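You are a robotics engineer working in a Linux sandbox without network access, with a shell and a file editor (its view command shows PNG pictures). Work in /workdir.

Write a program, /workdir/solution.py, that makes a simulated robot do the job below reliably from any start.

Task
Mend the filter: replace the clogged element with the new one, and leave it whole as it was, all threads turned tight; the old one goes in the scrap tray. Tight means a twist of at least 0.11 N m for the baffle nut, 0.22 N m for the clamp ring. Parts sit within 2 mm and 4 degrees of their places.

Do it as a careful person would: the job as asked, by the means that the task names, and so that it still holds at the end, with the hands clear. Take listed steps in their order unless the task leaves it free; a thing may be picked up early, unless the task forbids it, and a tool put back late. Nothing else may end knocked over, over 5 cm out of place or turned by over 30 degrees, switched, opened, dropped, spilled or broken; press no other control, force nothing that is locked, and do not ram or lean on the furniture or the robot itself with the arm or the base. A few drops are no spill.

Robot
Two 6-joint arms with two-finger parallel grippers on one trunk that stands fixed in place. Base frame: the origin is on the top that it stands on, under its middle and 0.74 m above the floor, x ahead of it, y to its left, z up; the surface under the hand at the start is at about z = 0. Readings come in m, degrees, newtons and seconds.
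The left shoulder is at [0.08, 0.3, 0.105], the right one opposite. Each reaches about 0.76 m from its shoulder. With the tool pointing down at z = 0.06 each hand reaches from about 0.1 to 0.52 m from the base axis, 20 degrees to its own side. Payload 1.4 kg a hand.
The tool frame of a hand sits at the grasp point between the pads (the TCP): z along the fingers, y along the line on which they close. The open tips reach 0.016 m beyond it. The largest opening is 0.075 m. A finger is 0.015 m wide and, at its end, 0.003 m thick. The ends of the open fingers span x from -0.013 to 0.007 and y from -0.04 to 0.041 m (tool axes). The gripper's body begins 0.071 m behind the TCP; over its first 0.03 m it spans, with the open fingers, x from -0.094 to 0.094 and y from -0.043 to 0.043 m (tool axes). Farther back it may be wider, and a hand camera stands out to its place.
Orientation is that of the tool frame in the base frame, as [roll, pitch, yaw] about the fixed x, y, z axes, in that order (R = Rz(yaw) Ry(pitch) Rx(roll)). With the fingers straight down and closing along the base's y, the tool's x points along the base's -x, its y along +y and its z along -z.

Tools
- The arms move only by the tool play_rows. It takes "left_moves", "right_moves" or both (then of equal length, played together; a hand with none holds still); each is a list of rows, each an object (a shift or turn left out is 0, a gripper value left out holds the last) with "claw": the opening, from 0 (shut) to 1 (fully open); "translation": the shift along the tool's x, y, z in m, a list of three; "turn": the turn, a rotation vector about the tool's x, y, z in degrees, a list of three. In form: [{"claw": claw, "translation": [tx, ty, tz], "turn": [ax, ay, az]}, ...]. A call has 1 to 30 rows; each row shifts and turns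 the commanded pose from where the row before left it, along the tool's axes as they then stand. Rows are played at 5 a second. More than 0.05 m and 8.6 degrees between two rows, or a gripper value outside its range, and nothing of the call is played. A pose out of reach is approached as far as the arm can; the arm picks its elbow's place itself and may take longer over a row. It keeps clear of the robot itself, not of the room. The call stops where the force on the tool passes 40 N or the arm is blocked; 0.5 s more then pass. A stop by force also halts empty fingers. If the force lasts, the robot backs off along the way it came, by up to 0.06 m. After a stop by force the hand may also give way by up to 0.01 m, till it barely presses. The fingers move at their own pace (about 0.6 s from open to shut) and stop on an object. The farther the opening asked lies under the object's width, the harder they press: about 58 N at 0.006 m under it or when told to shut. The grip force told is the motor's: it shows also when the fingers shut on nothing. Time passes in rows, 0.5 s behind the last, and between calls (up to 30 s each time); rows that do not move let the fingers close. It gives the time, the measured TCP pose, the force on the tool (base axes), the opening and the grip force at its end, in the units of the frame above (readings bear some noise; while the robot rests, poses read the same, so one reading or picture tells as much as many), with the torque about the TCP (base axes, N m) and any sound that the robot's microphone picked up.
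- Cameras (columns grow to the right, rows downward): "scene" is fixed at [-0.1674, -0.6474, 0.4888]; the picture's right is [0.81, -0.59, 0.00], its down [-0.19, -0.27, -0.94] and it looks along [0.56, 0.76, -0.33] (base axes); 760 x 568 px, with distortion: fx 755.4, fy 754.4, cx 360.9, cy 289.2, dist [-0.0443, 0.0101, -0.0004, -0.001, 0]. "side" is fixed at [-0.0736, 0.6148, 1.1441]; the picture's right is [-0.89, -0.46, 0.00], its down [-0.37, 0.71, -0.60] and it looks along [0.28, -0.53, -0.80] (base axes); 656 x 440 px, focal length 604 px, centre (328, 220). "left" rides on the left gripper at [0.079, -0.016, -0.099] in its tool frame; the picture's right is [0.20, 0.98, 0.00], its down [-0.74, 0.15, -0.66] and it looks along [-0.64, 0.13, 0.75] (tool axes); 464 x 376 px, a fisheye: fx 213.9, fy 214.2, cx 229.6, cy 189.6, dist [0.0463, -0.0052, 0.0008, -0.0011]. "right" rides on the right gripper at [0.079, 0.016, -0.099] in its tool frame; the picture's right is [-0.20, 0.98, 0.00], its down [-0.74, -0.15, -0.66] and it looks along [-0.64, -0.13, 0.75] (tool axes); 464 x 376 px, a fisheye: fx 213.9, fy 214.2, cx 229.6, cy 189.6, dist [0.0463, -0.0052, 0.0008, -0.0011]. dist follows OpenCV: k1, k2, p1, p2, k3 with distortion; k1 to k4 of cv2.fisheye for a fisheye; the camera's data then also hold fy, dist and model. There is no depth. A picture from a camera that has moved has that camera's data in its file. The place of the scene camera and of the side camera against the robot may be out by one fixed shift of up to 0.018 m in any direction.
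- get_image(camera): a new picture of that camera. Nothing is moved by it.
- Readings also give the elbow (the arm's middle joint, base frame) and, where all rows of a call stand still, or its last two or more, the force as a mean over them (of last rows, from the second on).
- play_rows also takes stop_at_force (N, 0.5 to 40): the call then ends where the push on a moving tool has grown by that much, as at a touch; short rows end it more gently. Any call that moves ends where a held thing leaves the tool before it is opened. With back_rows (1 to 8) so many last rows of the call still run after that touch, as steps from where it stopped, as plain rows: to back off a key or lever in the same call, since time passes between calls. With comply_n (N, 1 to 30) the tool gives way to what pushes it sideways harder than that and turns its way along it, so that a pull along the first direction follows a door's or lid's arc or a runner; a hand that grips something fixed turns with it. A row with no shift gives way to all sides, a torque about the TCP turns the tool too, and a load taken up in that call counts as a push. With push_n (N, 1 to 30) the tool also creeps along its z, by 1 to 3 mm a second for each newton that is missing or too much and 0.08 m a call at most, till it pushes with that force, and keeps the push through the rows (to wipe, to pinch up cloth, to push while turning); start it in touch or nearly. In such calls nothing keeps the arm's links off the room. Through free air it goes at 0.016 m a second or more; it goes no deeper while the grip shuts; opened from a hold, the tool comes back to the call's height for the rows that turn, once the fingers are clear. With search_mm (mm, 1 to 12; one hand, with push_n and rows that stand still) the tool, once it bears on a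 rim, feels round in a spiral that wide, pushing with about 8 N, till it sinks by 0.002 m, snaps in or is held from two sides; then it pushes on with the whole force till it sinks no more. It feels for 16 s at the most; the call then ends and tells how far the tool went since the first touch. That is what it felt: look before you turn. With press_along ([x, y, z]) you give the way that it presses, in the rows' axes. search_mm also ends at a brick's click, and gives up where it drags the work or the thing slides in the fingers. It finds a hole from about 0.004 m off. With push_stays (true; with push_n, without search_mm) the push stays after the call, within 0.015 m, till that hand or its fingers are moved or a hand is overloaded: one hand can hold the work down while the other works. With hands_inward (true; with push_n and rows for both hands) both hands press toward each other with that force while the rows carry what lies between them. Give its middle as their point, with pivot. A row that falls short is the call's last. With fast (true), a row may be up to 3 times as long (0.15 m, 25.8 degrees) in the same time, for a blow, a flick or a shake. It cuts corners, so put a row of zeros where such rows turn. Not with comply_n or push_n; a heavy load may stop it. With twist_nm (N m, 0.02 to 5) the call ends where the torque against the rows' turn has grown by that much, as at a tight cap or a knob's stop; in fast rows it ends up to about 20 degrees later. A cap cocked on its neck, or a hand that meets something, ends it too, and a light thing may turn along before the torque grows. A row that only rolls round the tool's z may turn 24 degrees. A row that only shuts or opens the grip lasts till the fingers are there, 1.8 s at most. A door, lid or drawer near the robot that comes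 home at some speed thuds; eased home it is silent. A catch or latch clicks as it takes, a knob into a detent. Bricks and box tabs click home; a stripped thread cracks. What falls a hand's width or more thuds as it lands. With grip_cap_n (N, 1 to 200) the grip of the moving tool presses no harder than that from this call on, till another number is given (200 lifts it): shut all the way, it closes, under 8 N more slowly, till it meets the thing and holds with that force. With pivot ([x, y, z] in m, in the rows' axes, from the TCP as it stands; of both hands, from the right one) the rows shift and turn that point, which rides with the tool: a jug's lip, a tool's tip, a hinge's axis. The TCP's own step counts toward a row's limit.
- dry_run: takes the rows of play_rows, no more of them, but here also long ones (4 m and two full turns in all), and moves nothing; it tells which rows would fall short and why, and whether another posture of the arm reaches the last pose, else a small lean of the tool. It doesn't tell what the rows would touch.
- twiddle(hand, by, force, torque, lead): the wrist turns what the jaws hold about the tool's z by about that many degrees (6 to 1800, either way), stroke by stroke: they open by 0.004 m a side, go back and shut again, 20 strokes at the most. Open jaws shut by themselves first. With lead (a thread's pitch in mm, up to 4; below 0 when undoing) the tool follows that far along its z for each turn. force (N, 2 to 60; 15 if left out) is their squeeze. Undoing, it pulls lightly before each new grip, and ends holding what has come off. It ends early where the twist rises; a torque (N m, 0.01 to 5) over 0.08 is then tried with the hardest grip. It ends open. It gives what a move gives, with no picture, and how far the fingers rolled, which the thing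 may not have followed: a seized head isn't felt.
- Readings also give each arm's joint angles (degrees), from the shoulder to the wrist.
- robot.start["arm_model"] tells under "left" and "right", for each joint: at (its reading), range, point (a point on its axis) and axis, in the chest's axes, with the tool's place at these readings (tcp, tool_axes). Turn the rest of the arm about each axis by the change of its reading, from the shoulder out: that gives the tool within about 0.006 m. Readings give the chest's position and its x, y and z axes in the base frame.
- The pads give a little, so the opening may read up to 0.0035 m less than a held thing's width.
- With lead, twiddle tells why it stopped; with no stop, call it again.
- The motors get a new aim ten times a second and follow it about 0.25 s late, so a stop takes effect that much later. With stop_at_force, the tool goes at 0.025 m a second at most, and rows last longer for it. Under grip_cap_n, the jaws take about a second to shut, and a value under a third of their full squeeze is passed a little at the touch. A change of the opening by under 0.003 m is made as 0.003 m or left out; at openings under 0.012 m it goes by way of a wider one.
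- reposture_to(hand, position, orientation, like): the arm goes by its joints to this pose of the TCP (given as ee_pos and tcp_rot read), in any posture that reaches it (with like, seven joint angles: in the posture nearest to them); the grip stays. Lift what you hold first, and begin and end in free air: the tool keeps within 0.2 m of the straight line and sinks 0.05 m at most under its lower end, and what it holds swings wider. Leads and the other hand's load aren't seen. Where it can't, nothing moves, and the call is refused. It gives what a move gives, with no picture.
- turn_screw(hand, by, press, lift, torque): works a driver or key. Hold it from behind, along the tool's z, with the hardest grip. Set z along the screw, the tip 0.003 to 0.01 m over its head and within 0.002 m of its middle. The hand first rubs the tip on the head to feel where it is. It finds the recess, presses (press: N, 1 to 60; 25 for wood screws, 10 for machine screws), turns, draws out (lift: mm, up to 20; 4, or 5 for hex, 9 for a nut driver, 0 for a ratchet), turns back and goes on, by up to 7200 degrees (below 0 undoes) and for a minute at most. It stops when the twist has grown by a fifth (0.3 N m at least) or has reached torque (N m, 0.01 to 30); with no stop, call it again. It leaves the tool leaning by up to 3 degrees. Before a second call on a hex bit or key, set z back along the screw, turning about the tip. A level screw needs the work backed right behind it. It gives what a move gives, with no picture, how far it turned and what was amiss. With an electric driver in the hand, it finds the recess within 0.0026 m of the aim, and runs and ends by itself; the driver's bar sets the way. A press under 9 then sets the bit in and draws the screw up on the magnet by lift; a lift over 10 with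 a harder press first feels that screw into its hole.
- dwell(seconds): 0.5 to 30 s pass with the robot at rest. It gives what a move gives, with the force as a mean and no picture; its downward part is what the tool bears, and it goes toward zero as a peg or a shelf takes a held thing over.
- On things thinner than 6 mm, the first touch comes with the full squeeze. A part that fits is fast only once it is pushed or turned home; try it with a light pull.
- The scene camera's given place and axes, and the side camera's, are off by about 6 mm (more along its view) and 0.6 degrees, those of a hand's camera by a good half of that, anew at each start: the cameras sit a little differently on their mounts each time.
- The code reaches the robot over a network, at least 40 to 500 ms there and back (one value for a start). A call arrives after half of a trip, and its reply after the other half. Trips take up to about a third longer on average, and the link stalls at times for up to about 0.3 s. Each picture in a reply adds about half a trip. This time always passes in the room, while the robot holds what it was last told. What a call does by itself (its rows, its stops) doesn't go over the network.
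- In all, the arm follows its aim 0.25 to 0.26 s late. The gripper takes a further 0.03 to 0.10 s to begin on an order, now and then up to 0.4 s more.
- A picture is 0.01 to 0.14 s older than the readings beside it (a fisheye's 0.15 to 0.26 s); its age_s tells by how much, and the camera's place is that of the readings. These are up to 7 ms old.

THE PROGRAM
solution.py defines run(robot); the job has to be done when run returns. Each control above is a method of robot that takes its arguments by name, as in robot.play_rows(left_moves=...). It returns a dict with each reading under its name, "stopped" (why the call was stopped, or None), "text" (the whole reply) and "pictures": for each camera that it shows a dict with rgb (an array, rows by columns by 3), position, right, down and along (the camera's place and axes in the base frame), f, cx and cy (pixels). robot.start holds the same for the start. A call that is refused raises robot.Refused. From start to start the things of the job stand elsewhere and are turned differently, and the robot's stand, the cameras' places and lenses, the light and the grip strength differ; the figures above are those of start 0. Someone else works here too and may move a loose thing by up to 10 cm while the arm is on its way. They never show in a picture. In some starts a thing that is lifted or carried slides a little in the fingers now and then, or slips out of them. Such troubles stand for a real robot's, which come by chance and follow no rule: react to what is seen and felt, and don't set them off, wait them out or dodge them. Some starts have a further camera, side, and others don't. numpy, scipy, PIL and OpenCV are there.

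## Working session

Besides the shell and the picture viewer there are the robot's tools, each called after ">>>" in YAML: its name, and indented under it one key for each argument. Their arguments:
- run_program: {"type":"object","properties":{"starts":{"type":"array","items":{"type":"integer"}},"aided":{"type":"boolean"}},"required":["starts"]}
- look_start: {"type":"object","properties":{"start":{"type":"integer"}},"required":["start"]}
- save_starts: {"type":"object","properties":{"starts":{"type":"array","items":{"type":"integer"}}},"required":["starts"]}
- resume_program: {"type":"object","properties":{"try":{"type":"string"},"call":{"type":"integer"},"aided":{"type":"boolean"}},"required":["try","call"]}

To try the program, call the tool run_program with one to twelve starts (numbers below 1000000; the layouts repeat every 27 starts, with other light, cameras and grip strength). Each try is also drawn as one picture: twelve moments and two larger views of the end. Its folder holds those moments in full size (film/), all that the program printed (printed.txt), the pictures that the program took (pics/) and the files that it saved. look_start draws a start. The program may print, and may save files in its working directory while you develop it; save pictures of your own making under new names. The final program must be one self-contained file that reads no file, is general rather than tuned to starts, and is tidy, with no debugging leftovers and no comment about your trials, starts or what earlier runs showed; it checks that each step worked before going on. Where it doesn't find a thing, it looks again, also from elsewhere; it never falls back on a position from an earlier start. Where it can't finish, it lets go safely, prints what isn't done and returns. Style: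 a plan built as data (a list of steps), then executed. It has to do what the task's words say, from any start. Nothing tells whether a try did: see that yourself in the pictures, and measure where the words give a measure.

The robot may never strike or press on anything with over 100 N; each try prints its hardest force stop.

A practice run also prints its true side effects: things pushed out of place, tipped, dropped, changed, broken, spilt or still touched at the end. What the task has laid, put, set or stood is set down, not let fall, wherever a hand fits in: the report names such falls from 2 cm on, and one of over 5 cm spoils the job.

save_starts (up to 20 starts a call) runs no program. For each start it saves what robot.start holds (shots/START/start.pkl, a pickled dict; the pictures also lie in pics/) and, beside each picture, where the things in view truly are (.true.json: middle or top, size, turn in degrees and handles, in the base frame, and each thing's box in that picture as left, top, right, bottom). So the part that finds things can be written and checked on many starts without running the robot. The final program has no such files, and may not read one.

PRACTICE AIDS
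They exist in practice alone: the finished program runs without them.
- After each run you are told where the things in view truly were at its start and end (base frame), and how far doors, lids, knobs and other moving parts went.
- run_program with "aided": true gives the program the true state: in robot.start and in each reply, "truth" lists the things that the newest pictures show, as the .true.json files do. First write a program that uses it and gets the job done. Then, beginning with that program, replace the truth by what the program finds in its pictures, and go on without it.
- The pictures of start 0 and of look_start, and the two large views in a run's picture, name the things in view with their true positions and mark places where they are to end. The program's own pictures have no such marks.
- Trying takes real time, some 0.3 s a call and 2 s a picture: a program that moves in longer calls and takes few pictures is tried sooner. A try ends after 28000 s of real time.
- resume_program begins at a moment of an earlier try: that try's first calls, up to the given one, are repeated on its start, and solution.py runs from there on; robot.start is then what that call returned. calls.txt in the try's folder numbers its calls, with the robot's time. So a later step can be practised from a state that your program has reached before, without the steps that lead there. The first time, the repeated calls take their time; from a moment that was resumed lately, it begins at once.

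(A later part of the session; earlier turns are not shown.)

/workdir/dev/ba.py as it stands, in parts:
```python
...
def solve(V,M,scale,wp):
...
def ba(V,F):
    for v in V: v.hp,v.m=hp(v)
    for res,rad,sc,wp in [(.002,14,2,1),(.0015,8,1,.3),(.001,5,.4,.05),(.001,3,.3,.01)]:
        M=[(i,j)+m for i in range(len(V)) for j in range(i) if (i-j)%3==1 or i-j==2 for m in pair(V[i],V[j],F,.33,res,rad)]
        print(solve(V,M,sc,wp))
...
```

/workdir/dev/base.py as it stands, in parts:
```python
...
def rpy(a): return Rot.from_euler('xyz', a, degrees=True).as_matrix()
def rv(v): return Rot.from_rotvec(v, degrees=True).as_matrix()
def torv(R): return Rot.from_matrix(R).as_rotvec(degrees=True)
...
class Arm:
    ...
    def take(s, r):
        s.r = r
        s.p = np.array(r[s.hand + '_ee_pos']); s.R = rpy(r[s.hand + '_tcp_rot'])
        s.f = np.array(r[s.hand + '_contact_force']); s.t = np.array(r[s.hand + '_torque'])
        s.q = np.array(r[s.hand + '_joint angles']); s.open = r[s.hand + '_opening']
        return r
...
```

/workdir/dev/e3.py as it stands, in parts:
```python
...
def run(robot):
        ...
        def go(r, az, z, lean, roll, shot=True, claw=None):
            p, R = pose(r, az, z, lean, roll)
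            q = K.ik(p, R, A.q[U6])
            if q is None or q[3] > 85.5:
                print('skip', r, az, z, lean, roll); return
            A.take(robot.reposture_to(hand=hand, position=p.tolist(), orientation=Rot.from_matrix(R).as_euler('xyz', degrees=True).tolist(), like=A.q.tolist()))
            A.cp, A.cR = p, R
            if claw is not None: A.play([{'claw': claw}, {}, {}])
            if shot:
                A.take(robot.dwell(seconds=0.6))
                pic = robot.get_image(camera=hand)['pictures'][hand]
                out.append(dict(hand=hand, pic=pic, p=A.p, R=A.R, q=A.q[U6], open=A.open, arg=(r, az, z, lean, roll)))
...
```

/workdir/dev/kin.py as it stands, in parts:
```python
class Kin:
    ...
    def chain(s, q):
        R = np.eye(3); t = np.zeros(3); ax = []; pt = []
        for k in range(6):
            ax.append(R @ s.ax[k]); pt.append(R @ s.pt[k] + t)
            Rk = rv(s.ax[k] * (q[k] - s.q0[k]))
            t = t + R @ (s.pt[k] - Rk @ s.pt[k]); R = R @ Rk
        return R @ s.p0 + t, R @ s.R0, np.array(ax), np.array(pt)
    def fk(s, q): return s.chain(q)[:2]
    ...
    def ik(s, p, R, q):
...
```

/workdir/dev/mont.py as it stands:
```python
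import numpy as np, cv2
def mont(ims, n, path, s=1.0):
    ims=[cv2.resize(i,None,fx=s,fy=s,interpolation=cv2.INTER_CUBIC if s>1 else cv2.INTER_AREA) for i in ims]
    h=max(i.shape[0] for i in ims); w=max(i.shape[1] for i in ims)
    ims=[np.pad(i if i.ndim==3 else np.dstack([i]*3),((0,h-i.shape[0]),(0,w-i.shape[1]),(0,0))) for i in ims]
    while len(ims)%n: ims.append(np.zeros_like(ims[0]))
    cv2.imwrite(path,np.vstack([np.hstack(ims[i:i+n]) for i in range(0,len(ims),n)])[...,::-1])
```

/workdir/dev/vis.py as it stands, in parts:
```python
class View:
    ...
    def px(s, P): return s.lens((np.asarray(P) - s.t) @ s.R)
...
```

View /workdir/v/a.png

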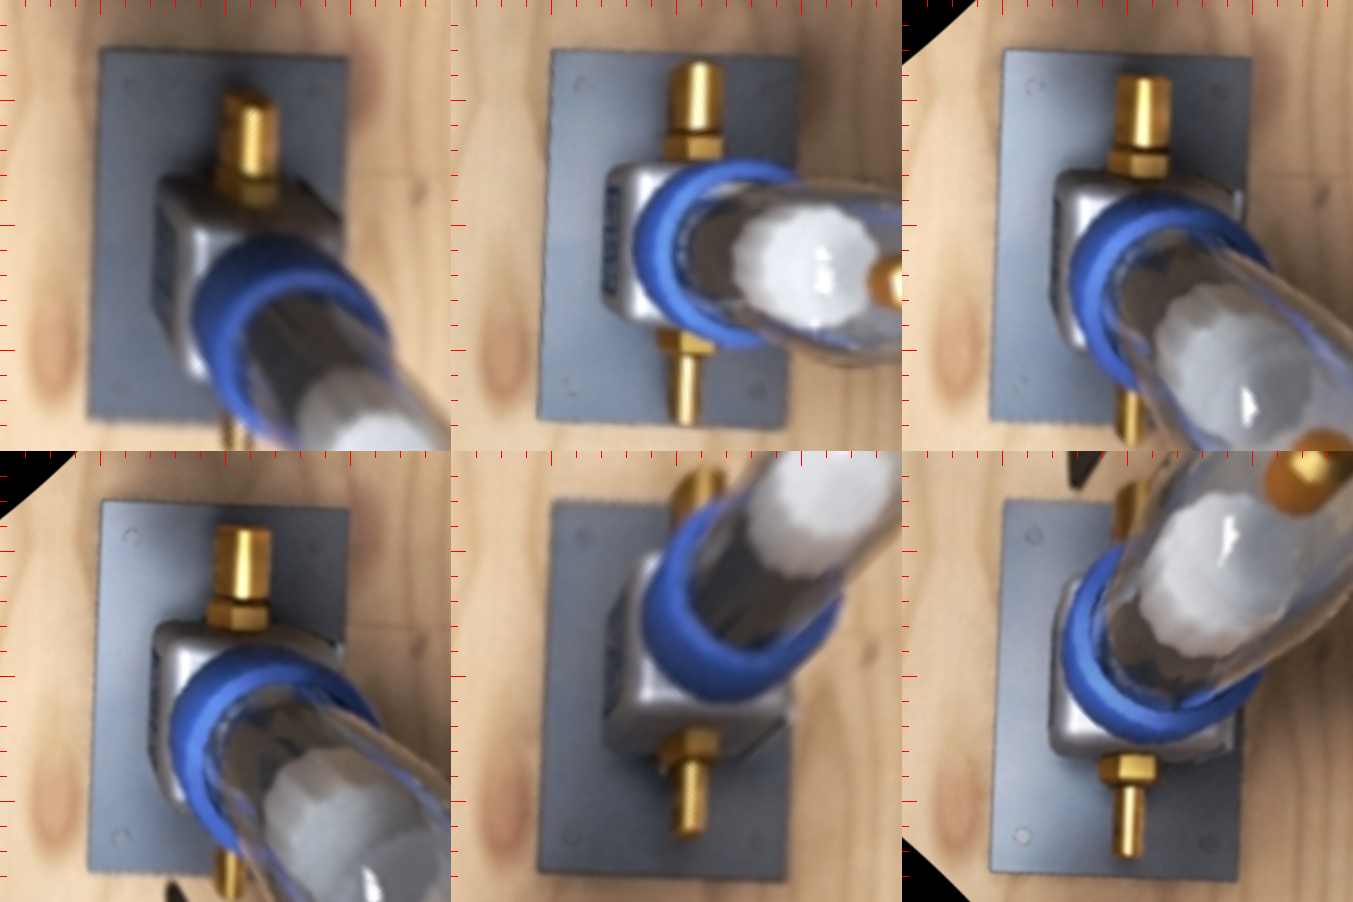

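View /workdir/v/b.png

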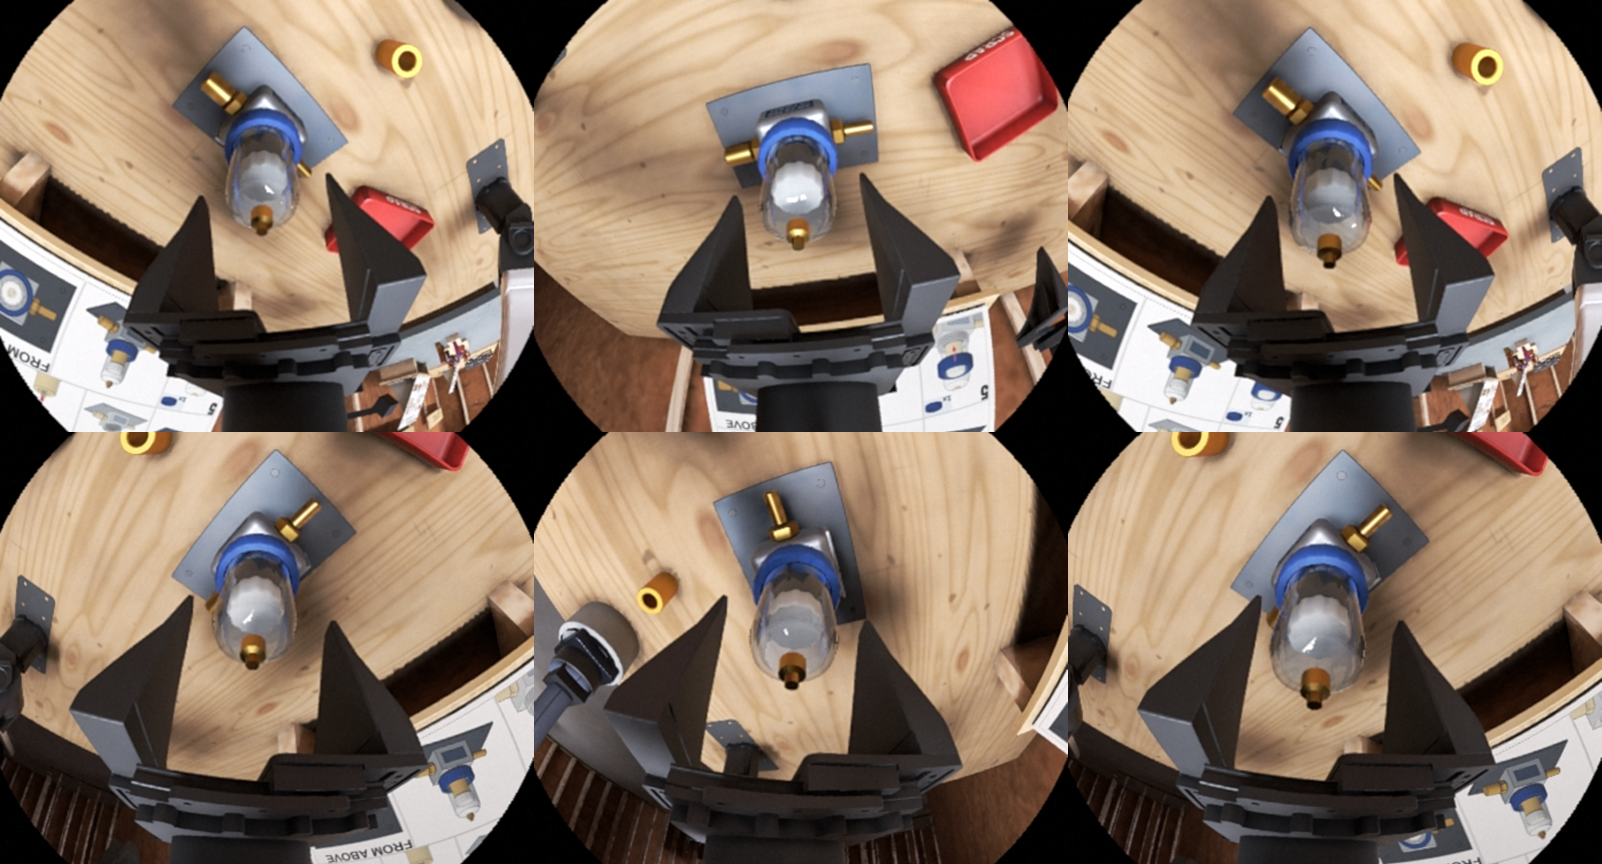

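```bash
cd /workdir; (python3 dev/ba.py runs/006_start0 > /tmp/ba0.txt &  python3 dev/ba.py runs/006_start4 > /tmp/ba4.txt; wait); cat > dev/fitm.py <<'EOF'
__name__='x'
exec(open('/workdir/dev/ba.py').read())
for run in ['runs/006_start2','runs/006_start0','runs/006_start4']:
    o,T,st=pickle.load(open(run+'/cal.pkl','rb'))
    V=[View(x['pic']) for x in o]
    for v,(t,R) in zip(V,pickle.load(open(run+'/ba.pkl','rb'))): v.t,v.R=t,R
    K={h:Kin(st,h) for h in['right','left']}
    for v,x in zip(V,o):
        v.h=x['hand'];v.q=K[v.h].ik(x['p'],x['R'],x['q']);v.mt=x['R'].T@(v.t0-x['p']);v.mR=x['R'].T@v.R0
        p,R,ax,pt=K[v.h].chain(v.q)
        hand=p-R[:,2]*.12
        ms=[(1,(pt[1]+pt[2])/2,1.2),(2,(pt[2]+pt[3])/2,1.0),(3,pt[4],.5),(5,hand,.9)]
        v.g=np.array([sum(np.cross(c-pt[j],[0,0,-9.8*m])@ax[j] for k,c,m in ms if k>=j) for j in range(6)])
    print(run,V[0].mt,V[5].mt,V[8].g)
    for sag in [1e-3,1]:
        def res(x,show=False):
            out=[];G=rv([0,0,x[0]])
            for v in V:
                a=x[4:22] if v.h=='right' else x[22:40]
                p,R=K[v.h].fk(v.q+a[:6]+a[12:18]*v.g)
                t=p+R@(v.mt+a[6:9]*1e-3);Rc=R@rv(a[9:12])@v.mR
                e=np.r_[(G@v.t*(1+x[3]*.01)+np.r_[x[1:3],0]*1e-3-t)*1e3,torv(G@v.R@Rc.T)*4]
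                out.append(e)
            if show: return np.array(out)
            pr=np.r_[[3]*6,[5]*3,[.4]*3,[.3*sag]*6]
            return np.r_[np.ravel(out),x[4:]/np.r_[pr,pr]*.7]
        s=least_squares(res,np.zeros(40),x_scale='jac',max_nfev=15);e=res(s.x,True)
        print(' sag',sag,'gauge',s.x[:4],'rms',e.std(0)/[1,1,1,4,4,4]);print('  R',s.x[4:22]);print('  L',s.x[22:])
EOF
python3 dev/fitm.py
```

```text
runs/006_start2 [ 0.08  0.02 -0.1 ] [ 0.08  0.02 -0.1 ] [ 0.    8.11  4.54 -0.12 -0.01  0.  ]
 sag 0.001 gauge [-1.96  3.53  4.98  1.16] rms [0.92 0.71 0.73 0.28 0.15 0.2 ]
  R [ 0.09  0.26 -0.87  0.4   0.16 -1.15  7.15  1.53 -6.16 -0.04 -0.43 -0.01 -0.    0.    0.    0.    0.    0.  ]
  L [-0.61  2.05 -1.27  1.47  0.7  -4.19 -6.41  2.23 -1.33  0.08 -0.06  0.06 -0.    0.    0.    0.    0.    0.  ]
 sag 1 gauge [-2.03  1.39  5.1   1.06] rms [0.76 0.48 0.74 0.25 0.1  0.2 ]
  R [ 0.39 -1.02 -1.02  0.23  0.21 -0.79  6.78  1.38 -5.63 -0.02 -0.32 -0.01 -0.    0.12  0.14  0.44  0.08  0.1 ]
  L [-0.28  1.09 -2.14  1.16  0.72 -3.95 -6.68  2.35 -1.61  0.07  0.03  0.05 -0.    0.09  0.31  0.28  0.07  0.07]
runs/006_start0 [ 0.08  0.02 -0.1 ] [ 0.08  0.02 -0.1 ] [ 0.    6.94  4.59 -0.1  -0.01  0.  ]
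 sag 0.001 gauge [  1.14  -7.38 -14.98   3.81] rms [0.73 0.77 1.14 0.23 0.2  0.19]
  R [-1.67  2.62 -5.26  7.12  2.61 -1.9   5.92  1.12  7.19  0.17  0.01 -0.04 -0.    0.    0.    0.    0.    0.  ]
  L [  0.64   5.1  -11.23   6.87  -1.62   2.91   8.52  -4.65   7.5    0.17   0.18  -0.01  -0.     0.     0.     0.     0.    -0.  ]
 sag 1 gauge [  1.03  -9.07 -15.02   3.64] rms [0.62 0.68 1.13 0.2  0.14 0.19]
  R [-1.44  1.24 -3.89  6.11  2.63 -1.58  5.54  0.94  4.13  0.19  0.11 -0.03  0.    0.14  0.02  0.51  0.15  0.08]
  L [ 0.83  3.69 -7.52  5.92 -1.71  2.99  7.07 -5.3   5.14  0.05  0.34  0.    0.    0.16 -0.48  0.07  0.02 -0.06]
runs/006_start4 [ 0.08  0.02 -0.1 ] [ 0.08  0.02 -0.1 ] [ 0.    3.5   4.58  0.36  0.01 -0.  ]
 sag 0.001 gauge [-2.33  1.13  1.28  1.09] rms [0.64 0.43 0.69 0.26 0.15 0.21]
  R [-1.94  1.21 -0.52  3.98  0.29 -4.49  0.3  -0.75  1.02  0.39 -0.49 -0.07  0.    0.    0.    0.    0.    0.  ]
  L [ 1.23  1.65 -2.31  1.66  0.61 -3.31 -1.81  0.78 -0.73  0.01 -0.15  0.05  0.    0.    0.    0.    0.    0.  ]
 sag 1 gauge [-2.32 -0.05  1.52  0.96] rms [0.57 0.3  0.67 0.23 0.1  0.2 ]
  R [-1.58 -0.36  0.98  3.07  0.7  -4.16 -1.8  -0.85 -1.37  0.08 -0.25 -0.07 -0.    0.17 -0.02  0.09  0.07  0.15]
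  L [ 1.42  0.93 -2.42  1.13  0.63 -3.13 -2.07  0.89 -2.09  0.   -0.09  0.05  0.    0.07  0.18  0.35  0.07  0.12]
```

```bash
cd /workdir
python3 - <<'EOF'
import pickle,sys,numpy as np,cv2
sys.path.insert(0,'dev')
from mont import *
exec(open('dev/base.py').read()); exec(open('dev/vis.py').read())
ims=[]
def plane(v,p,R,a,b,off,la,lb,res):
    A,B=np.meshgrid(np.arange(*la,res),np.arange(*lb,res))
    P=p+R@off+A[...,None]*R[:,a]+B[...,None]*R[:,b]
    uv=v.px(P).astype(np.float32); im=cv2.remap(v.rgb,uv[...,0],uv[...,1],cv2.INTER_CUBIC)
    im=(255*(im/255.)**.55).astype(np.uint8)
    for k in np.arange(-.2,.2,.02):
        x=int(round((k-la[0])/res));y=int(round((k-lb[0])/res));c=(255,0,0) if abs(k)<1e-6 else (0,160,0)
        for yy in np.arange(-.2,.2,.02):
            cv2.circle(im,(x,int(round((yy-lb[0])/res))),1,c if abs(yy)>1e-6 else (255,0,0),-1)
    return im
for s,h in [(5,'right'),(18,'right'),(7,'left'),(15,'left')]:
    d=pickle.load(open(f'shots/{s}/start.pkl','rb')); v=View(d['pictures']['scene'])
    ims.append(plane(v,np.array(d[h+'_ee_pos']),rpy(d[h+'_tcp_rot']),0,2,np.zeros(3),(-.13,.11),(-.17,.05),.0006))
for s,h in [(1,'right'),(2,'right'),(3,'left'),(4,'left')]:
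    d=pickle.load(open(f'shots/{s}/start.pkl','rb')); im=d['pictures'][h]['rgb'][130:310,110:350]
    ims.append(cv2.resize((255*(im/255.)**.55).astype(np.uint8),None,fx=1.66,fy=1.66,interpolation=cv2.INTER_CUBIC))
mont(ims,4,'v/a.png')
EOF
```

```text
(no output)
```

View /workdir/v/a.png

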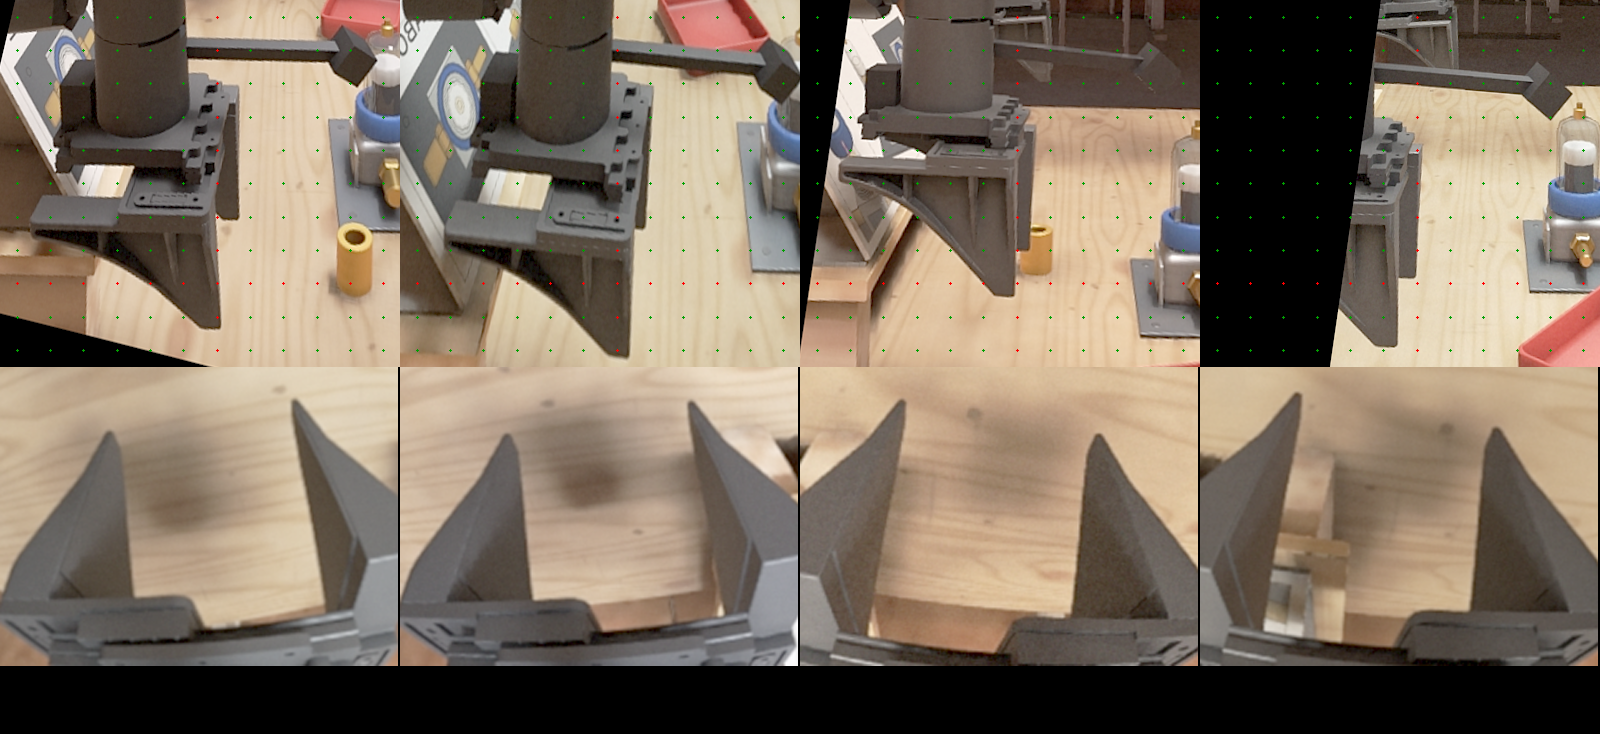

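```bash
cd /workdir; mkdir -p src; cat > src/10_geom.py <<'EOF'
import cv2
import numpy as np
from scipy.ndimage import gaussian_filter1d, map_coordinates
from scipy.optimize import least_squares
from scipy.spatial import ConvexHull
from scipy.spatial.transform import Rotation

MM = 0.001
UP = np.array([0.0, 0.0, 1.0])
TOOL_DOWN = np.diag([-1.0, 1.0, -1.0])


def turn(vector):
    """Rotation matrix of a rotation vector in degrees."""
    return cv2.Rodrigues(np.radians(np.asarray(vector, float)))[0]


def turn_of(matrix):
    return Rotation.from_matrix(matrix).as_rotvec(degrees=True)


def about_z(degrees):
    return turn([0, 0, degrees])


def norm(vector):
    return float(np.linalg.norm(vector))


def unit(vectors):
    return vectors / (np.linalg.norm(vectors, axis=-1, keepdims=True) + 1e-12)


def bearing(vector):
    return float(np.degrees(np.arctan2(vector[1], vector[0])))


def wrap(degrees):
    return (degrees + 180) % 360 - 180


def lathe(profile, count=48):
    """Points on a solid of revolution about z, from (radius, height) pairs."""
    a = np.linspace(0, 2 * np.pi, count, endpoint=False)
    return np.vstack([np.c_[r * np.cos(a), r * np.sin(a), np.full(count, z)] for r, z in profile])


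def box(xs, ys, zs):
    return np.array([[x, y, z] for x in xs for y in ys for z in zs], float)


def jacobian(function, x, step):
    """Value and forward-difference derivative of a function."""
    value = function(x)
    return value, np.stack([(function(x + step * e) - value) / step for e in np.eye(len(x))], -1)


EOF
cat > src/20_view.py <<'EOF'
class View:
    """A hand camera's picture with its lens and its place (t, R) in the base frame."""

    def __init__(self, picture):
        self.rgb = np.asarray(picture["rgb"], np.float32)
        self.focal = np.array([picture["f"], picture.get("fy", picture["f"])])
        self.centre = np.array([picture["cx"], picture["cy"]])
        self.k = np.asarray(picture["dist"], float)
        self.t = np.array(picture["position"], float)
        axes = np.array([picture["right"], picture["down"], picture["along"]]).T
        self.R = Rotation.from_matrix(axes).as_matrix()
        height, width = self.rgb.shape[:2]
        rows, columns = np.mgrid[:height, :width]
        self.lit = np.hypot(columns - self.centre[0], rows - self.centre[1]) < 0.51 * width
        self.rgb *= WOOD / self.wood_colour()

    def wood_colour(self):
        """The bench fills most of the upper picture: its colour sets balance and exposure."""
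        half = self.rgb.shape[0] // 2
        pixels = self.rgb[:half:3, ::3][self.lit[:half:3, ::3]]
        warmth = (pixels[:, 0] - pixels[:, 2]) / (pixels.sum(1) + 1)
        bench = (warmth > 0.04) & (warmth < 0.3) & (pixels[:, 1] > 0.65 * pixels[:, 0]) & (pixels[:, 1] > 50)
        return np.median(pixels[bench], 0) if bench.sum() > 200 else WOOD

    def bend(self, angle):
        a = angle * angle
        return 1 + a * (self.k[0] + a * (self.k[1] + a * (self.k[2] + a * self.k[3])))

    def lens(self, local):
        radius = np.hypot(local[..., 0], local[..., 1]) + 1e-12
        angle = np.arctan2(radius, local[..., 2])
        return local[..., :2] * (angle * self.bend(angle) / radius)[..., None] * self.focal + self.centre

    def pixels(self, points):
        return self.lens((np.asarray(points) - self.t) @ self.R)

    def rays(self, pixels):
        flat = (np.asarray(pixels, float) - self.centre) / self.focal
        bent = np.linalg.norm(flat, axis=-1) + 1e-12
        angle = bent
        for _ in range(6):
            angle = bent / self.bend(angle)
        local = np.concatenate([flat * (np.sin(angle) / bent)[..., None], np.cos(angle)[..., None]], -1)
        return local @ self.R.T

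    def on_level(self, pixels, z):
        """Where the pixels' rays meet the level z."""
        rays = self.rays(pixels)
        return self.t + rays * ((z - self.t[2]) / np.minimum(rays[..., 2], -1e-3))[..., None]

    def sample(self, image, pixels):
        at = [pixels[..., 1], pixels[..., 0]]
        if image.ndim == 2:
            return map_coordinates(image, at, order=1)
        return np.stack([map_coordinates(image[..., c], at, order=1) for c in range(3)], -1)

    def shows(self, pixels):
        return self.sample(self.lit.astype(np.float32), pixels) > 0.99

    def facing(self, points):
        """A flat projection about the points' middle, in which straight lines stay straight."""
        along = unit(points.mean(0) - self.t)
        right = unit(np.cross(self.R[:, 1], along))
        frame = np.c_[right, np.cross(along, right), along]

        def project(p):
            local = (p - self.t) @ frame
            return local[..., :2] / np.maximum(local[..., 2:], 1e-4)
        return project

    def outline(self, points, spacing=2.5):
        """Points along the silhouette of a convex solid, and the outward normals in the picture."""
        corners = points[ConvexHull(self.facing(points)(points)).vertices]
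        loop = np.vstack([corners, corners[:1]])
        run = np.r_[0, np.cumsum(np.linalg.norm(np.diff(self.pixels(loop), axis=0), axis=1))]
        count = max(12, int(run[-1] / spacing))
        marks = (np.arange(count) + 0.5) * run[-1] / count
        at, ahead, behind = (np.stack([np.interp(marks + s, run, loop[:, c], period=run[-1]) for c in range(3)], 1)
                             for s in (0, 1, -1))
        tangent = unit(self.pixels(ahead) - self.pixels(behind))
        return at, np.c_[tangent[:, 1], -tangent[:, 0]]

    def covered(self, points, solids, margin=0.0):
        """Which points lie within the silhouette of one of these convex solids (margin in radians)."""
        hidden = np.zeros(len(points), bool)
        for solid in solids:
            project = self.facing(solid)
            sides = ConvexHull(project(solid)).equations
            hidden |= (project(points) @ sides[:, :2].T + sides[:, 2]).max(1) < margin
        return hidden

    def edges(self, signal, pixels, normals, reach):
        """Along each normal, the steepest fall of the signal: its offset and the colours on both sides."""
        steps = np.arange(-reach - 4, reach + 4.1, 0.5)
        lines = pixels[:, None] + steps[:, None] * normals[:, None]
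        across = np.c_[-normals[:, 1], normals[:, 0]][:, None]
        profile = sum(self.sample(signal, lines + s * across) for s in (-0.8, 0, 0.8)) / 3
        fall = -gaussian_filter1d(profile, 1.8, axis=1, order=1)
        best = (fall * np.exp(-0.5 * (steps / (1.2 * reach)) ** 2))[:, 8:-8].argmax(1) + 8
        row = np.arange(len(best))
        for _ in range(2):
            best = np.clip(best + np.argmax([fall[row, best + d] for d in (-1, 0, 1)], 0) - 1, 6, len(steps) - 7)
        before, peak, after = (fall[row, best + d] for d in (-1, 0, 1))
        offset = steps[best] + 0.25 * np.clip((after - before) / np.maximum(2 * peak - before - after, 1e-6), -2, 2)
        found = pixels + offset[:, None] * normals
        inner, outer = (self.sample(self.rgb, found + s * normals) for s in (-2.5, 2.5))
        sound = (peak > 0) & (peak >= before) & (peak >= after) & self.shows(found + 3 * normals) & self.shows(found - 3 * normals)
        return found, inner, outer, sound


def warmth(rgb):
    return (rgb[..., 0] - rgb[..., 2]) / (rgb.sum(-1) + 15)


def is_wood(rgb):
    return (warmth(rgb) > 0.08) & (warmth(rgb) < 0.29) & (rgb[..., 1] > 0.66 * rgb[..., 0]) & (rgb[..., 0] > 60)


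def is_blue(rgb):
    return (warmth(rgb) < -0.2) & (rgb[..., 2] > 1.3 * rgb[..., 1]) & (rgb[..., 2] > 45)


def align(residual, start, spread, scale=0.6, rounds=6):
    """Robust fit of pixel residuals under a prior about zero: the result and its information matrix."""
    x = np.array(start, float)
    prior = np.diag(1 / np.square(spread))
    for _ in range(rounds):
        error, slope = jacobian(residual, x, 1e-2)
        weight = 1 / (1 + (error / scale) ** 2) / max(scale, 0.6) ** 2
        information = slope.T @ (slope * weight[:, None])
        x -= np.linalg.solve(information + prior, slope.T @ (weight * error) + prior @ x)
    return x, information, residual(x)


def fit_plate(view, site, blockers, reaches=(9, 5, 2.5, 2)):
    """The camera's place that makes the plate's edges fit: (t, R, information) or None."""
    plate = site.place(PLATE)
    blockers = blockers + [site.place(s) for s in HEAD_SOLIDS]
    signal = view.rgb[..., 2] - view.rgb[..., 0]
    t0, R0, x = view.t, view.R, np.zeros(6)

    def moved(x):
        return t0 + x[:3] * MM, turn(x[3:] / 4) @ R0

    for reach in reaches:
        points, normals = view.outline(plate)
        found, inner, outer, good = view.edges(signal, view.pixels(points), normals, reach)
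        good &= is_wood(outer) & (warmth(inner) < 0.06) & ~is_blue(inner) & ~view.covered(points, blockers, 0.015)
        if good.sum() < 30:
            view.t, view.R = t0, R0
            return None
        points, normals, found = points[good], normals[good], found[good]

        def residual(x):
            t, R = moved(x)
            return ((view.lens((points - t) @ R) - found) * normals).sum(1)

        x, information, error = align(residual, x, [25] * 6, max(0.4, reach / 5))
        view.t, view.R = moved(x)
    result = view.t, view.R, information
    view.t, view.R = t0, R0
    view.dbg = (found, error)
    return result if (np.abs(error) < 0.8).sum() > max(30, 0.7 * len(error)) else None


EOF
cat > /tmp/t.py <<'EOF'
import pickle,sys; sys.path.insert(0,'dev')
from mont import *
exec(open('src/10_geom.py').read()); exec(open('src/20_view.py').read())
np.set_printoptions(linewidth=200,precision=2,suppress=True)
WOOD=np.array([205.,170,125],np.float32)
HEAD_SOLIDS=[box([-.028,.032],[-.03,.03],[0,.044]),box([-.011,.011],[-.065,.06],[.012,.034]),lathe([(.03,.047),(.03,.067),(.022,.13),(.005,.146)],16)]
class Site:
    def __init__(s,p,a): s.p=np.r_[p,0]; s.R=about_z(a)
    def place(s,P): return P@s.R.T+s.p
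from scipy.optimize import least_squares
for run,g in [('runs/006_start2',(-1.96,3.53,4.98,1.16)),('runs/006_start4',(-2.33,1.13,1.28,1.09)),('runs/006_start0',(1.14,-7.38,-14.98,3.81))]:
    o,T,st=pickle.load(open(run+'/cal.pkl','rb'));F=np.array(T['clamp ring']['centre'])
    B=pickle.load(open(run+'/ba.pkl','rb'))
    PLATE=box([-.05,.05],[-.075,.075],[0,.003])
    D=[]
    for x,(t,R) in zip(o,B):
        v=View(x['pic']); G=about_z(g[0]); v.t=G@t*(1+g[3]*.01)+np.r_[g[1:3],0]*1e-3; v.R=G@R
        r=fit_plate(v,Site(F[:2],0),[])
        if r is None: continue
        v.ba=v.t,v.R; v.fit=r; D.append(v)
    print(run,len(D),len(o),D[0].rgb.shape, View(o[3]['pic']).wood_colour(), View(o[-3]['pic']).wood_colour())
    # joint fit of the plate's shape with the BA poses fixed
    def res(x):
        out=[]
        for v in D:
            P=box([-x[3],x[3]],[-x[4],x[4]],[0,x[5]])*1e-3; P=Site(F[:2]+x[:2]*1e-3,x[2]).place(P)
            pr=v.facing(P); h=ConvexHull(pr(P)).equations
            f=v.dbg[0][np.abs(v.dbg[1])<.6]
            out.append((pr(v.t+v.rays(f))@h[:,:2].T+h[:,2]).max(1)*214)
        return np.concatenate(out)
    s=least_squares(res,[0,0,0,50,75,3],loss='soft_l1',f_scale=.3,diff_step=1e-3);print(s.x,np.median(abs(s.fun)))
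    E=np.array([np.r_[(v.fit[0]-v.t)*1e3,turn_of(v.fit[1]@v.R.T),len(v.dbg[1]),np.median(abs(v.dbg[1])),np.sqrt(np.diag(np.linalg.inv(v.fit[2]+1e-6*np.eye(6))))[3:5]/4] for v in D])
    print(E[::2]) if 'start2' in run else print(E.std(0))
EOF
python3 /tmp/t.py
```

```text
runs/006_start2 28 30 (376, 464, 3) [203.11 169.09 125.83] [205. 170. 125.]
[ 3.85  1.74  0.23 50.36 75.59  3.09] 0.09994543535819744
[[ -3.15  -0.55   2.57  -0.34   0.34  -0.2   74.     0.05   0.53   0.76]
 [ -1.15   0.89   0.95  -0.4    0.6   -0.18  92.     0.04   0.82   1.08]
 [ -3.24  -0.73  -1.66  -0.08   0.03  -0.24 110.     0.05   0.59   0.45]
 [ -2.02  -1.93  -1.64   0.17   0.32  -0.11  56.     0.05   1.67   2.05]
 [ -3.89  -0.66  -2.27  -0.2   -0.18  -0.27 124.     0.05   0.46   0.36]
 [ -2.11  -0.71  -2.23  -0.06   0.54  -0.18 128.     0.06   0.67   1.28]
 [ -3.94  -1.67  -1.84   0.18  -0.1   -0.16 129.     0.07   0.98   1.29]
 [ -0.88  -1.22   0.18   0.01   0.3   -0.34  74.     0.05   0.51   0.78]
 [ -3.34  -0.56  -3.15  -0.31  -0.13  -0.34  96.     0.04   0.83   1.16]
 [ -3.55  -0.2   -2.48  -0.42  -0.01  -0.19 129.     0.06   0.54   2.22]
 [ -3.35  -2.95  -2.16   0.16  -0.02  -0.23  56.     0.04   1.59   2.1 ]
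 [ -1.43  -0.62  -2.62  -0.46   0.61  -0.18 119.     0.05   0.71   1.59]
 [ -2.73  -0.31  -1.27  -0.24   0.17  -0.27 124.     0.06   0.44   0.34]
 [ -4.72  -0.23  -2.92  -0.51  -0.46  -0.3  133.     0.05   0.97   1.29]]
runs/006_start4 19 21 (376, 464, 3) [205. 170. 125.] [206.11 170.   125.  ]
[-1.03 -5.82 -1.42 50.35 75.66  3.47] 0.10430243134203515
[ 3.59  1.39  0.92  0.25  0.26  0.07 23.33  0.01  0.4   0.48]
runs/006_start0 20 21 (376, 464, 3) [205. 170. 125.] [205.   168.96 124.02]
[ 0.07 -4.28 -2.2  51.83 77.89  3.68] 0.10957892955441104
[ 3.61  3.94  3.2   0.25  0.35  0.1  33.02  0.01 17.62 55.17]
```

```bash
cd /workdir; cat > dev/gauge.py <<'EOF'
import pickle,sys; sys.path.insert(0,'/workdir/dev')
from mont import *
exec(open('/workdir/dev/base.py').read()); exec(open('/workdir/dev/kin.py').read())
exec(open('/workdir/src/10_geom.py').read()); exec(open('/workdir/src/20_view.py').read())
np.set_printoptions(linewidth=200,precision=2,suppress=True)
WOOD=np.array([205.,170,125],np.float32)
PLATE=box([-.05,.05],[-.075,.075],[0,.003])
HEAD_SOLIDS=[box([-.028,.032],[-.03,.03],[0,.044]),box([-.011,.011],[-.065,.06],[.012,.034]),lathe([(.03,.047),(.03,.067),(.022,.13),(.005,.146)],16)]
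class Site:
    def __init__(s,p,a): s.p=np.r_[p,0]; s.R=about_z(a)
    def place(s,P): return P@s.R.T+s.p
def load(run):
    o,T,st=pickle.load(open(run+'/cal.pkl','rb'));F=np.array(T['clamp ring']['centre']);F[2]=0
    V=[]
    for x,(t,R) in zip(o,pickle.load(open(run+'/ba.pkl','rb'))):
        v=View(x['pic']); v.t0,v.R0=v.t,v.R; v.t,v.R=t,R; v.x=x; v.fit=fit_plate(v,Site(F[:2],0),[]); V.append(v)
    def res(x):
        out=[]
        for v in V:
            if v.fit is None: continue
            P=Site(F[:2]+x[:2]*1e-3,x[2]).place(PLATE*(1+x[3]*.01)); pr=v.facing(P); h=ConvexHull(pr(P)).equations
            f=v.dbg[0][np.abs(v.dbg[1])<.6]
            out.append((pr(v.t+v.rays(f))@h[:,:2].T+h[:,2]).max(1)*214-x[4])
        return np.concatenate(out)
    s=least_squares(res,[.1,.1,.1,.1,.01],loss='soft_l1',f_scale=.3,diff_step=1e-3).x; print(run,'gauge',s)
    G=about_z(-s[2])
    for v in V: v.t=G@(v.t-F-np.r_[s[:2],0]*1e-3)/(1+s[3]*.01)+F; v.R=G@v.R
    return V,F,T,st
EOF
cat > /tmp/t.py <<'EOF'
exec(open('/workdir/dev/gauge.py').read())
for run in ['runs/006_start2','runs/006_start0','runs/006_start4']:
    V,F,T,st=load(run)
    for h in['right','left']:
        K=Kin(st,h); W=[v for v in V if v.x['hand']==h]; prev=None; s=np.zeros(6)
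        for v in W:
            x=v.x;v.q=K.ik(x['p'],x['R'],x['q']);v.mt=x['R'].T@(v.t0-x['p']);v.mR=x['R'].T@v.R0
            p,R,ax,pt=K.chain(v.q); hand=p-R[:,2]*.12-R[:,0]*.04
            ms=[(1,(pt[1]+pt[2])/2,1.2),(2,(pt[2]+pt[3])/2,1.0),(3,pt[4],.5),(5,hand,.9)]
            v.g=np.array([sum(np.cross(c-pt[j],[0,0,-9.8*m])@ax[j] for k,c,m in ms if k>=j) for j in range(6)])
            if prev is not None: s=np.clip(s+(v.q-prev)/.2,-1,1)
            v.s=s; prev=v.q
        def res(a,show=False):
            out=[]
            for v in W:
                p,R=K.fk(v.q+a[:6]+a[12:18]*v.g+a[18:24]*v.s)
                t=p+R@(v.mt+a[6:9]*1e-3);Rc=R@rv(a[9:12])@v.mR
                out.append(np.r_[(v.t-t)*1e3,torv(v.R@Rc.T)*4])
            if show: return np.array(out)
            return np.r_[np.ravel(out),a/np.r_[[3]*6,[5]*3,[.4]*3,[.3]*6,[.2]*6]*.5]
        r=least_squares(res,np.zeros(24),x_scale='jac',max_nfev=15);e=res(r.x,True);a=r.x
        print(h,len(W),'rms',e.std(0)/[1,1,1,4,4,4],'mean',e.mean(0)[:3]);print('   off',a[:6],'cam',a[6:12],'sag',a[12:18],'bl',a[18:])
        if 'start0' in run and h=='right': print(np.c_[e/[1,1,1,4,4,4],[v.g for v in W]])
EOF
python3 /tmp/t.py
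```

```text
runs/006_start2 gauge [-2.71  5.59  2.19 -0.02 -0.2 ]
right 15 rms [0.72 0.4  0.45 0.2  0.1  0.11] mean [-0.03  0.2  -0.06]
   off [ 0.41 -1.71  0.17 -0.87  0.2  -0.63] cam [ 5.79  1.57 -6.29  0.02 -0.37  0.01] sag [ 0.    0.13  0.2   0.49 -0.01  0.01] bl [-0.06 -0.01 -0.02 -0.04 -0.07 -0.1 ]
left 15 rms [1.17 0.95 1.   0.25 0.12 0.18] mean [ 0.05 -0.45 -0.04]
   off [-0.01  1.   -1.55  0.59  0.61 -3.86] cam [-8.24  1.65 -1.02  0.04 -0.08  0.07] sag [-0.    0.08  0.32  0.18  0.03  0.  ] bl [-0.09 -0.08 -0.07 -0.05  0.18 -0.02]
runs/006_start0 gauge [-3.08  7.13 -3.32  0.65 -0.27]
right 15 rms [1.16 3.66 2.06 0.32 0.25 0.08] mean [ 0.88  0.76 -0.18]
   off [-1.23  3.34 -8.12  5.25  2.42 -3.65] cam [ 1.52  2.91 11.08  0.12  0.24  0.  ] sag [ 0.   -0.08  0.88 -0.43  0.01 -0.  ] bl [-0.2  -0.07 -0.05 -0.02 -0.08 -0.03]
[[-0.19 13.   -4.9   0.69 -0.67  0.05  0.    3.17  4.92  0.66  0.01 -0.  ]
 [-0.49  2.72 -3.81  0.58 -0.16  0.17  0.    3.16  4.92  0.67  0.   -0.  ]
 [ 0.94 -3.03 -2.64  0.07  0.19  0.14  0.    3.8   4.9   0.68 -0.   -0.  ]
 [ 1.48 -1.99 -1.22  0.02  0.11  0.05  0.    4.82  5.01  0.55  0.   -0.  ]
 [ 1.25 -0.86  0.36 -0.05  0.18 -0.12  0.    5.97  5.06  0.51  0.   -0.  ]
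 [-1.06 -1.45 -0.24 -0.17 -0.01  0.07  0.    5.8   5.09  0.52  0.03 -0.01]
 [ 1.38 -0.71 -0.64  0.04  0.27  0.06  0.    5.81  5.09  0.52 -0.03  0.01]
 [-0.6  -1.42  1.29 -0.09  0.19  0.18  0.    6.46  5.21  0.66 -0.    0.  ]
 [ 2.01  1.19  1.62 -0.39 -0.16 -0.03  0.    7.29  4.94  0.25 -0.    0.  ]
 [ 0.34  0.55  0.76 -0.35 -0.07  0.03  0.    6.96  4.89  0.19  0.04 -0.  ]
 [ 2.17  1.99  1.53 -0.21 -0.36 -0.03  0.    7.23  4.91  0.22  0.01 -0.  ]
 [ 1.97  1.3   0.78 -0.27 -0.16 -0.03  0.    6.96  4.88  0.19 -0.02  0.  ]
 [ 2.55  1.5   1.87 -0.36 -0.24 -0.04  0.    7.21  4.89  0.2   0.01 -0.  ]
 [ 1.98  0.74  2.21 -0.49 -0.19  0.02  0.    7.27  4.93  0.24  0.   -0.  ]
 [-0.54 -2.17  0.36  0.11  0.15  0.11  0.    5.42  5.11  0.67  0.   -0.  ]]
left 6 rms [3.14 3.13 0.97 0.3  0.24 0.22] mean [-0.09 -1.52  0.06]
   off [-1.14  1.1  -7.35  7.71 -1.5   3.08] cam [  5.41 -18.02  25.73   0.46   1.06   0.17] sag [-0.    0.32 -0.56  0.4   0.   -0.03] bl [-0.45  0.29 -0.34  1.19 -0.47 -0.24]
runs/006_start4 gauge [-6.79  2.71  0.91  0.17 -0.16]
right 6 rms [1.63 3.13 1.16 0.33 0.21 0.16] mean [1.1  0.44 0.05]
   off [-3.16  1.7  -1.41  2.06 -0.55 -6.78] cam [-5.23  7.84 -0.88  0.26 -0.69 -0.24] sag [-0.   -0.02  0.43  0.46  0.02 -0.01] bl [-0.39  0.3   0.23 -0.04  0.29 -0.17]
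left 15 rms [0.7  0.54 0.68 0.16 0.06 0.12] mean [-0.06 -0.14 -0.04]
   off [ 0.43 -0.09 -1.32  0.43  0.66 -2.78] cam [-3.41  0.8  -0.76 -0.03 -0.15  0.07] sag [-0.    0.11  0.22  0.6   0.01  0.01] bl [-0.09 -0.04  0.   -0.    0.03 -0.12]
```

```bash
cd /workdir; cat > dev/fing.py <<'EOF'
exec(open('/workdir/dev/gauge.py').read())
def finger(a,s,op):
    P=np.array([[a[0],0,16],[a[0],a[2],16],[a[1],0,16],[a[1],a[2],16],[a[3],0,-24],[a[3],a[4],-24],[a[5],0,-24],[a[5],a[4],-24]])*1e-3
    P[:,1]=s*(P[:,1]+op/2+a[6]*1e-3); return P
def hullres(v,P,f):
    pr=v.facing(P); h=ConvexHull(pr(P)).equations
    return (pr(v.t+v.rays(f))@h[:,:2].T+h[:,2]).max(1)*214
V=[]
for s in range(40):
    d=pickle.load(open(f'shots/{s}/start.pkl','rb'))
    for h in['right','left']:
        v=View(d['pictures'][h]);p=np.array(d[h+'_ee_pos']);R=rpy(d[h+'_tcp_rot'])
        v.t=R.T@(v.t-p);v.R=R.T@v.R;v.t0=v.t.copy();v.op=d[h+'_opening'];v.h=h;V.append(v)
for h in (0,1): print(np.mean([v.t for v in V[h::2]],0)*1e3,np.std([v.t for v in V[h::2]],0)*1e3,np.mean([turn_of(v.R) for v in V[h::2]],0),np.std([turn_of(v.R) for v in V[h::2]],0))
a=np.array([5,-10,3,5,12,-42,0.])
def gather(v,a,reach):
    sig=-v.rgb[...,0]; out=[]
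    for s in(-1,1):
        P,n=v.outline(finger(a,s,v.op),1.2)
        f,i,o,g=v.edges(sig,v.pixels(P),n,reach); g&=(P[:,2]>-.008)&is_wood(o)
        out.append((P[g],n[g],f[g]))
    return out
for v in V:
    # coarse: shift search on a contrast score
    O=[v.outline(finger(a,s,v.op),2) for s in(-1,1)];P=np.vstack([o[0] for o in O]);n=np.vstack([o[1] for o in O]);k=P[:,2]>-.008;P,n=P[k],n[k]
    g=np.arange(-15,15.1,1.5)*1e-3;D=box(g,g,g);uv=v.lens((P-v.t0-D[:,None])@v.R);dark=np.clip(cv2.GaussianBlur(v.rgb[...,0]-.5*v.rgb[...,2],(0,0),.8),20,90)
    sc=(v.sample(dark,uv+2*n)-v.sample(dark,uv-2*n)).mean(1);v.t=v.t0+D[sc.argmax()]
for it in range(5):
    for v in V:
        for reach in(3,2):
            v.G=gather(v,a,reach);P,n,f=[np.vstack(x) for x in zip(*v.G)]
            x,I,e=align(lambda x:((v.lens((P-v.t0-x*1e-3)@v.R)-f)*n).sum(1),(v.t-v.t0)*1e3,[20]*3);v.t=v.t0+x*1e-3;v.e=e
    m=np.mean([v.t-v.t0 for v in V],0);print(it,a,'mean',m*1e3,'std',np.std([v.t-v.t0 for v in V],0)*1e3,np.median(np.abs(np.concatenate([v.e for v in V]))))
    for v in V: v.t=v.t-m*np.array([1,0,1]) if it<2 else v.t
    a=least_squares(lambda b:np.r_[np.concatenate([hullres(v,finger(b,s,v.op),g[2]) for v in V[::3] for s,g in zip((-1,1),v.G) if len(g[2])]),(b[6])*100],a,loss='soft_l1',f_scale=.3,diff_step=1e-3,max_nfev=8).x
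print((V[4].t-V[4].t0)*1e3,(V[5].t-V[5].t0)*1e3,(V[0].t-V[0].t0)*1e3,(V[9].t-V[9].t0)*1e3)
ims=[]
for v in V[:8]:
    im=cv2.resize(v.rgb.clip(0,255).astype(np.uint8),None,fx=4,fy=4,interpolation=cv2.INTER_CUBIC)
    for s in(-1,1):
        for u in v.pixels(v.outline(finger(a,s,v.op),1.5)[0]): cv2.circle(im,tuple(np.round((u+.5)*4-.5).astype(int)),1,(255,0,0),-1)
    ims.append(im[540:900,560:1340])
mont(ims,2,'v/a.png',.8)
EOF
time python3 dev/fing.py
```

```text
[ 78.87  16.46 -99.89] [0.74 0.45 0.66] [-29.48 -36.26  96.82] [0.08 0.06 0.06]
[ 79.   -16.33 -99.09] [0.38 0.34 0.26] [-34.33 -27.98  74.69] [0.07 0.07 0.06]
0 [  5. -10.   3.   5.  12. -42.   0.] mean [-1.33  0.17  4.41] std [3.55 2.35 3.78] 0.31869589199388293
1 [  5.68  -5.78   2.85   7.04   9.04 -37.22   0.27] mean [ 0.05  0.18 -0.07] std [3.57 2.35 3.76] 0.12436840703469965
2 [  5.86  -5.64   2.71   6.99   8.95 -38.32   0.27] mean [-0.    0.18  0.07] std [3.57 2.35 3.76] 0.11335520758825302
3 [  5.78  -5.6    2.82   7.2    8.8  -38.17   0.25] mean [-0.01  0.18  0.11] std [3.57 2.35 3.76] 0.1153255509875302
4 [  5.89  -5.61   2.72   7.1    8.9  -38.16   0.24] mean [-0.01  0.18  0.16] std [3.57 2.35 3.76] 0.11385301564192317
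[ 6.04  1.24 -7.14] [-7.93  2.26  3.57] [1.79 0.5  2.36] [-3.99  0.93  0.78]
real	0m15.060s
user	0m16.772s
sys	0m0.768s
```

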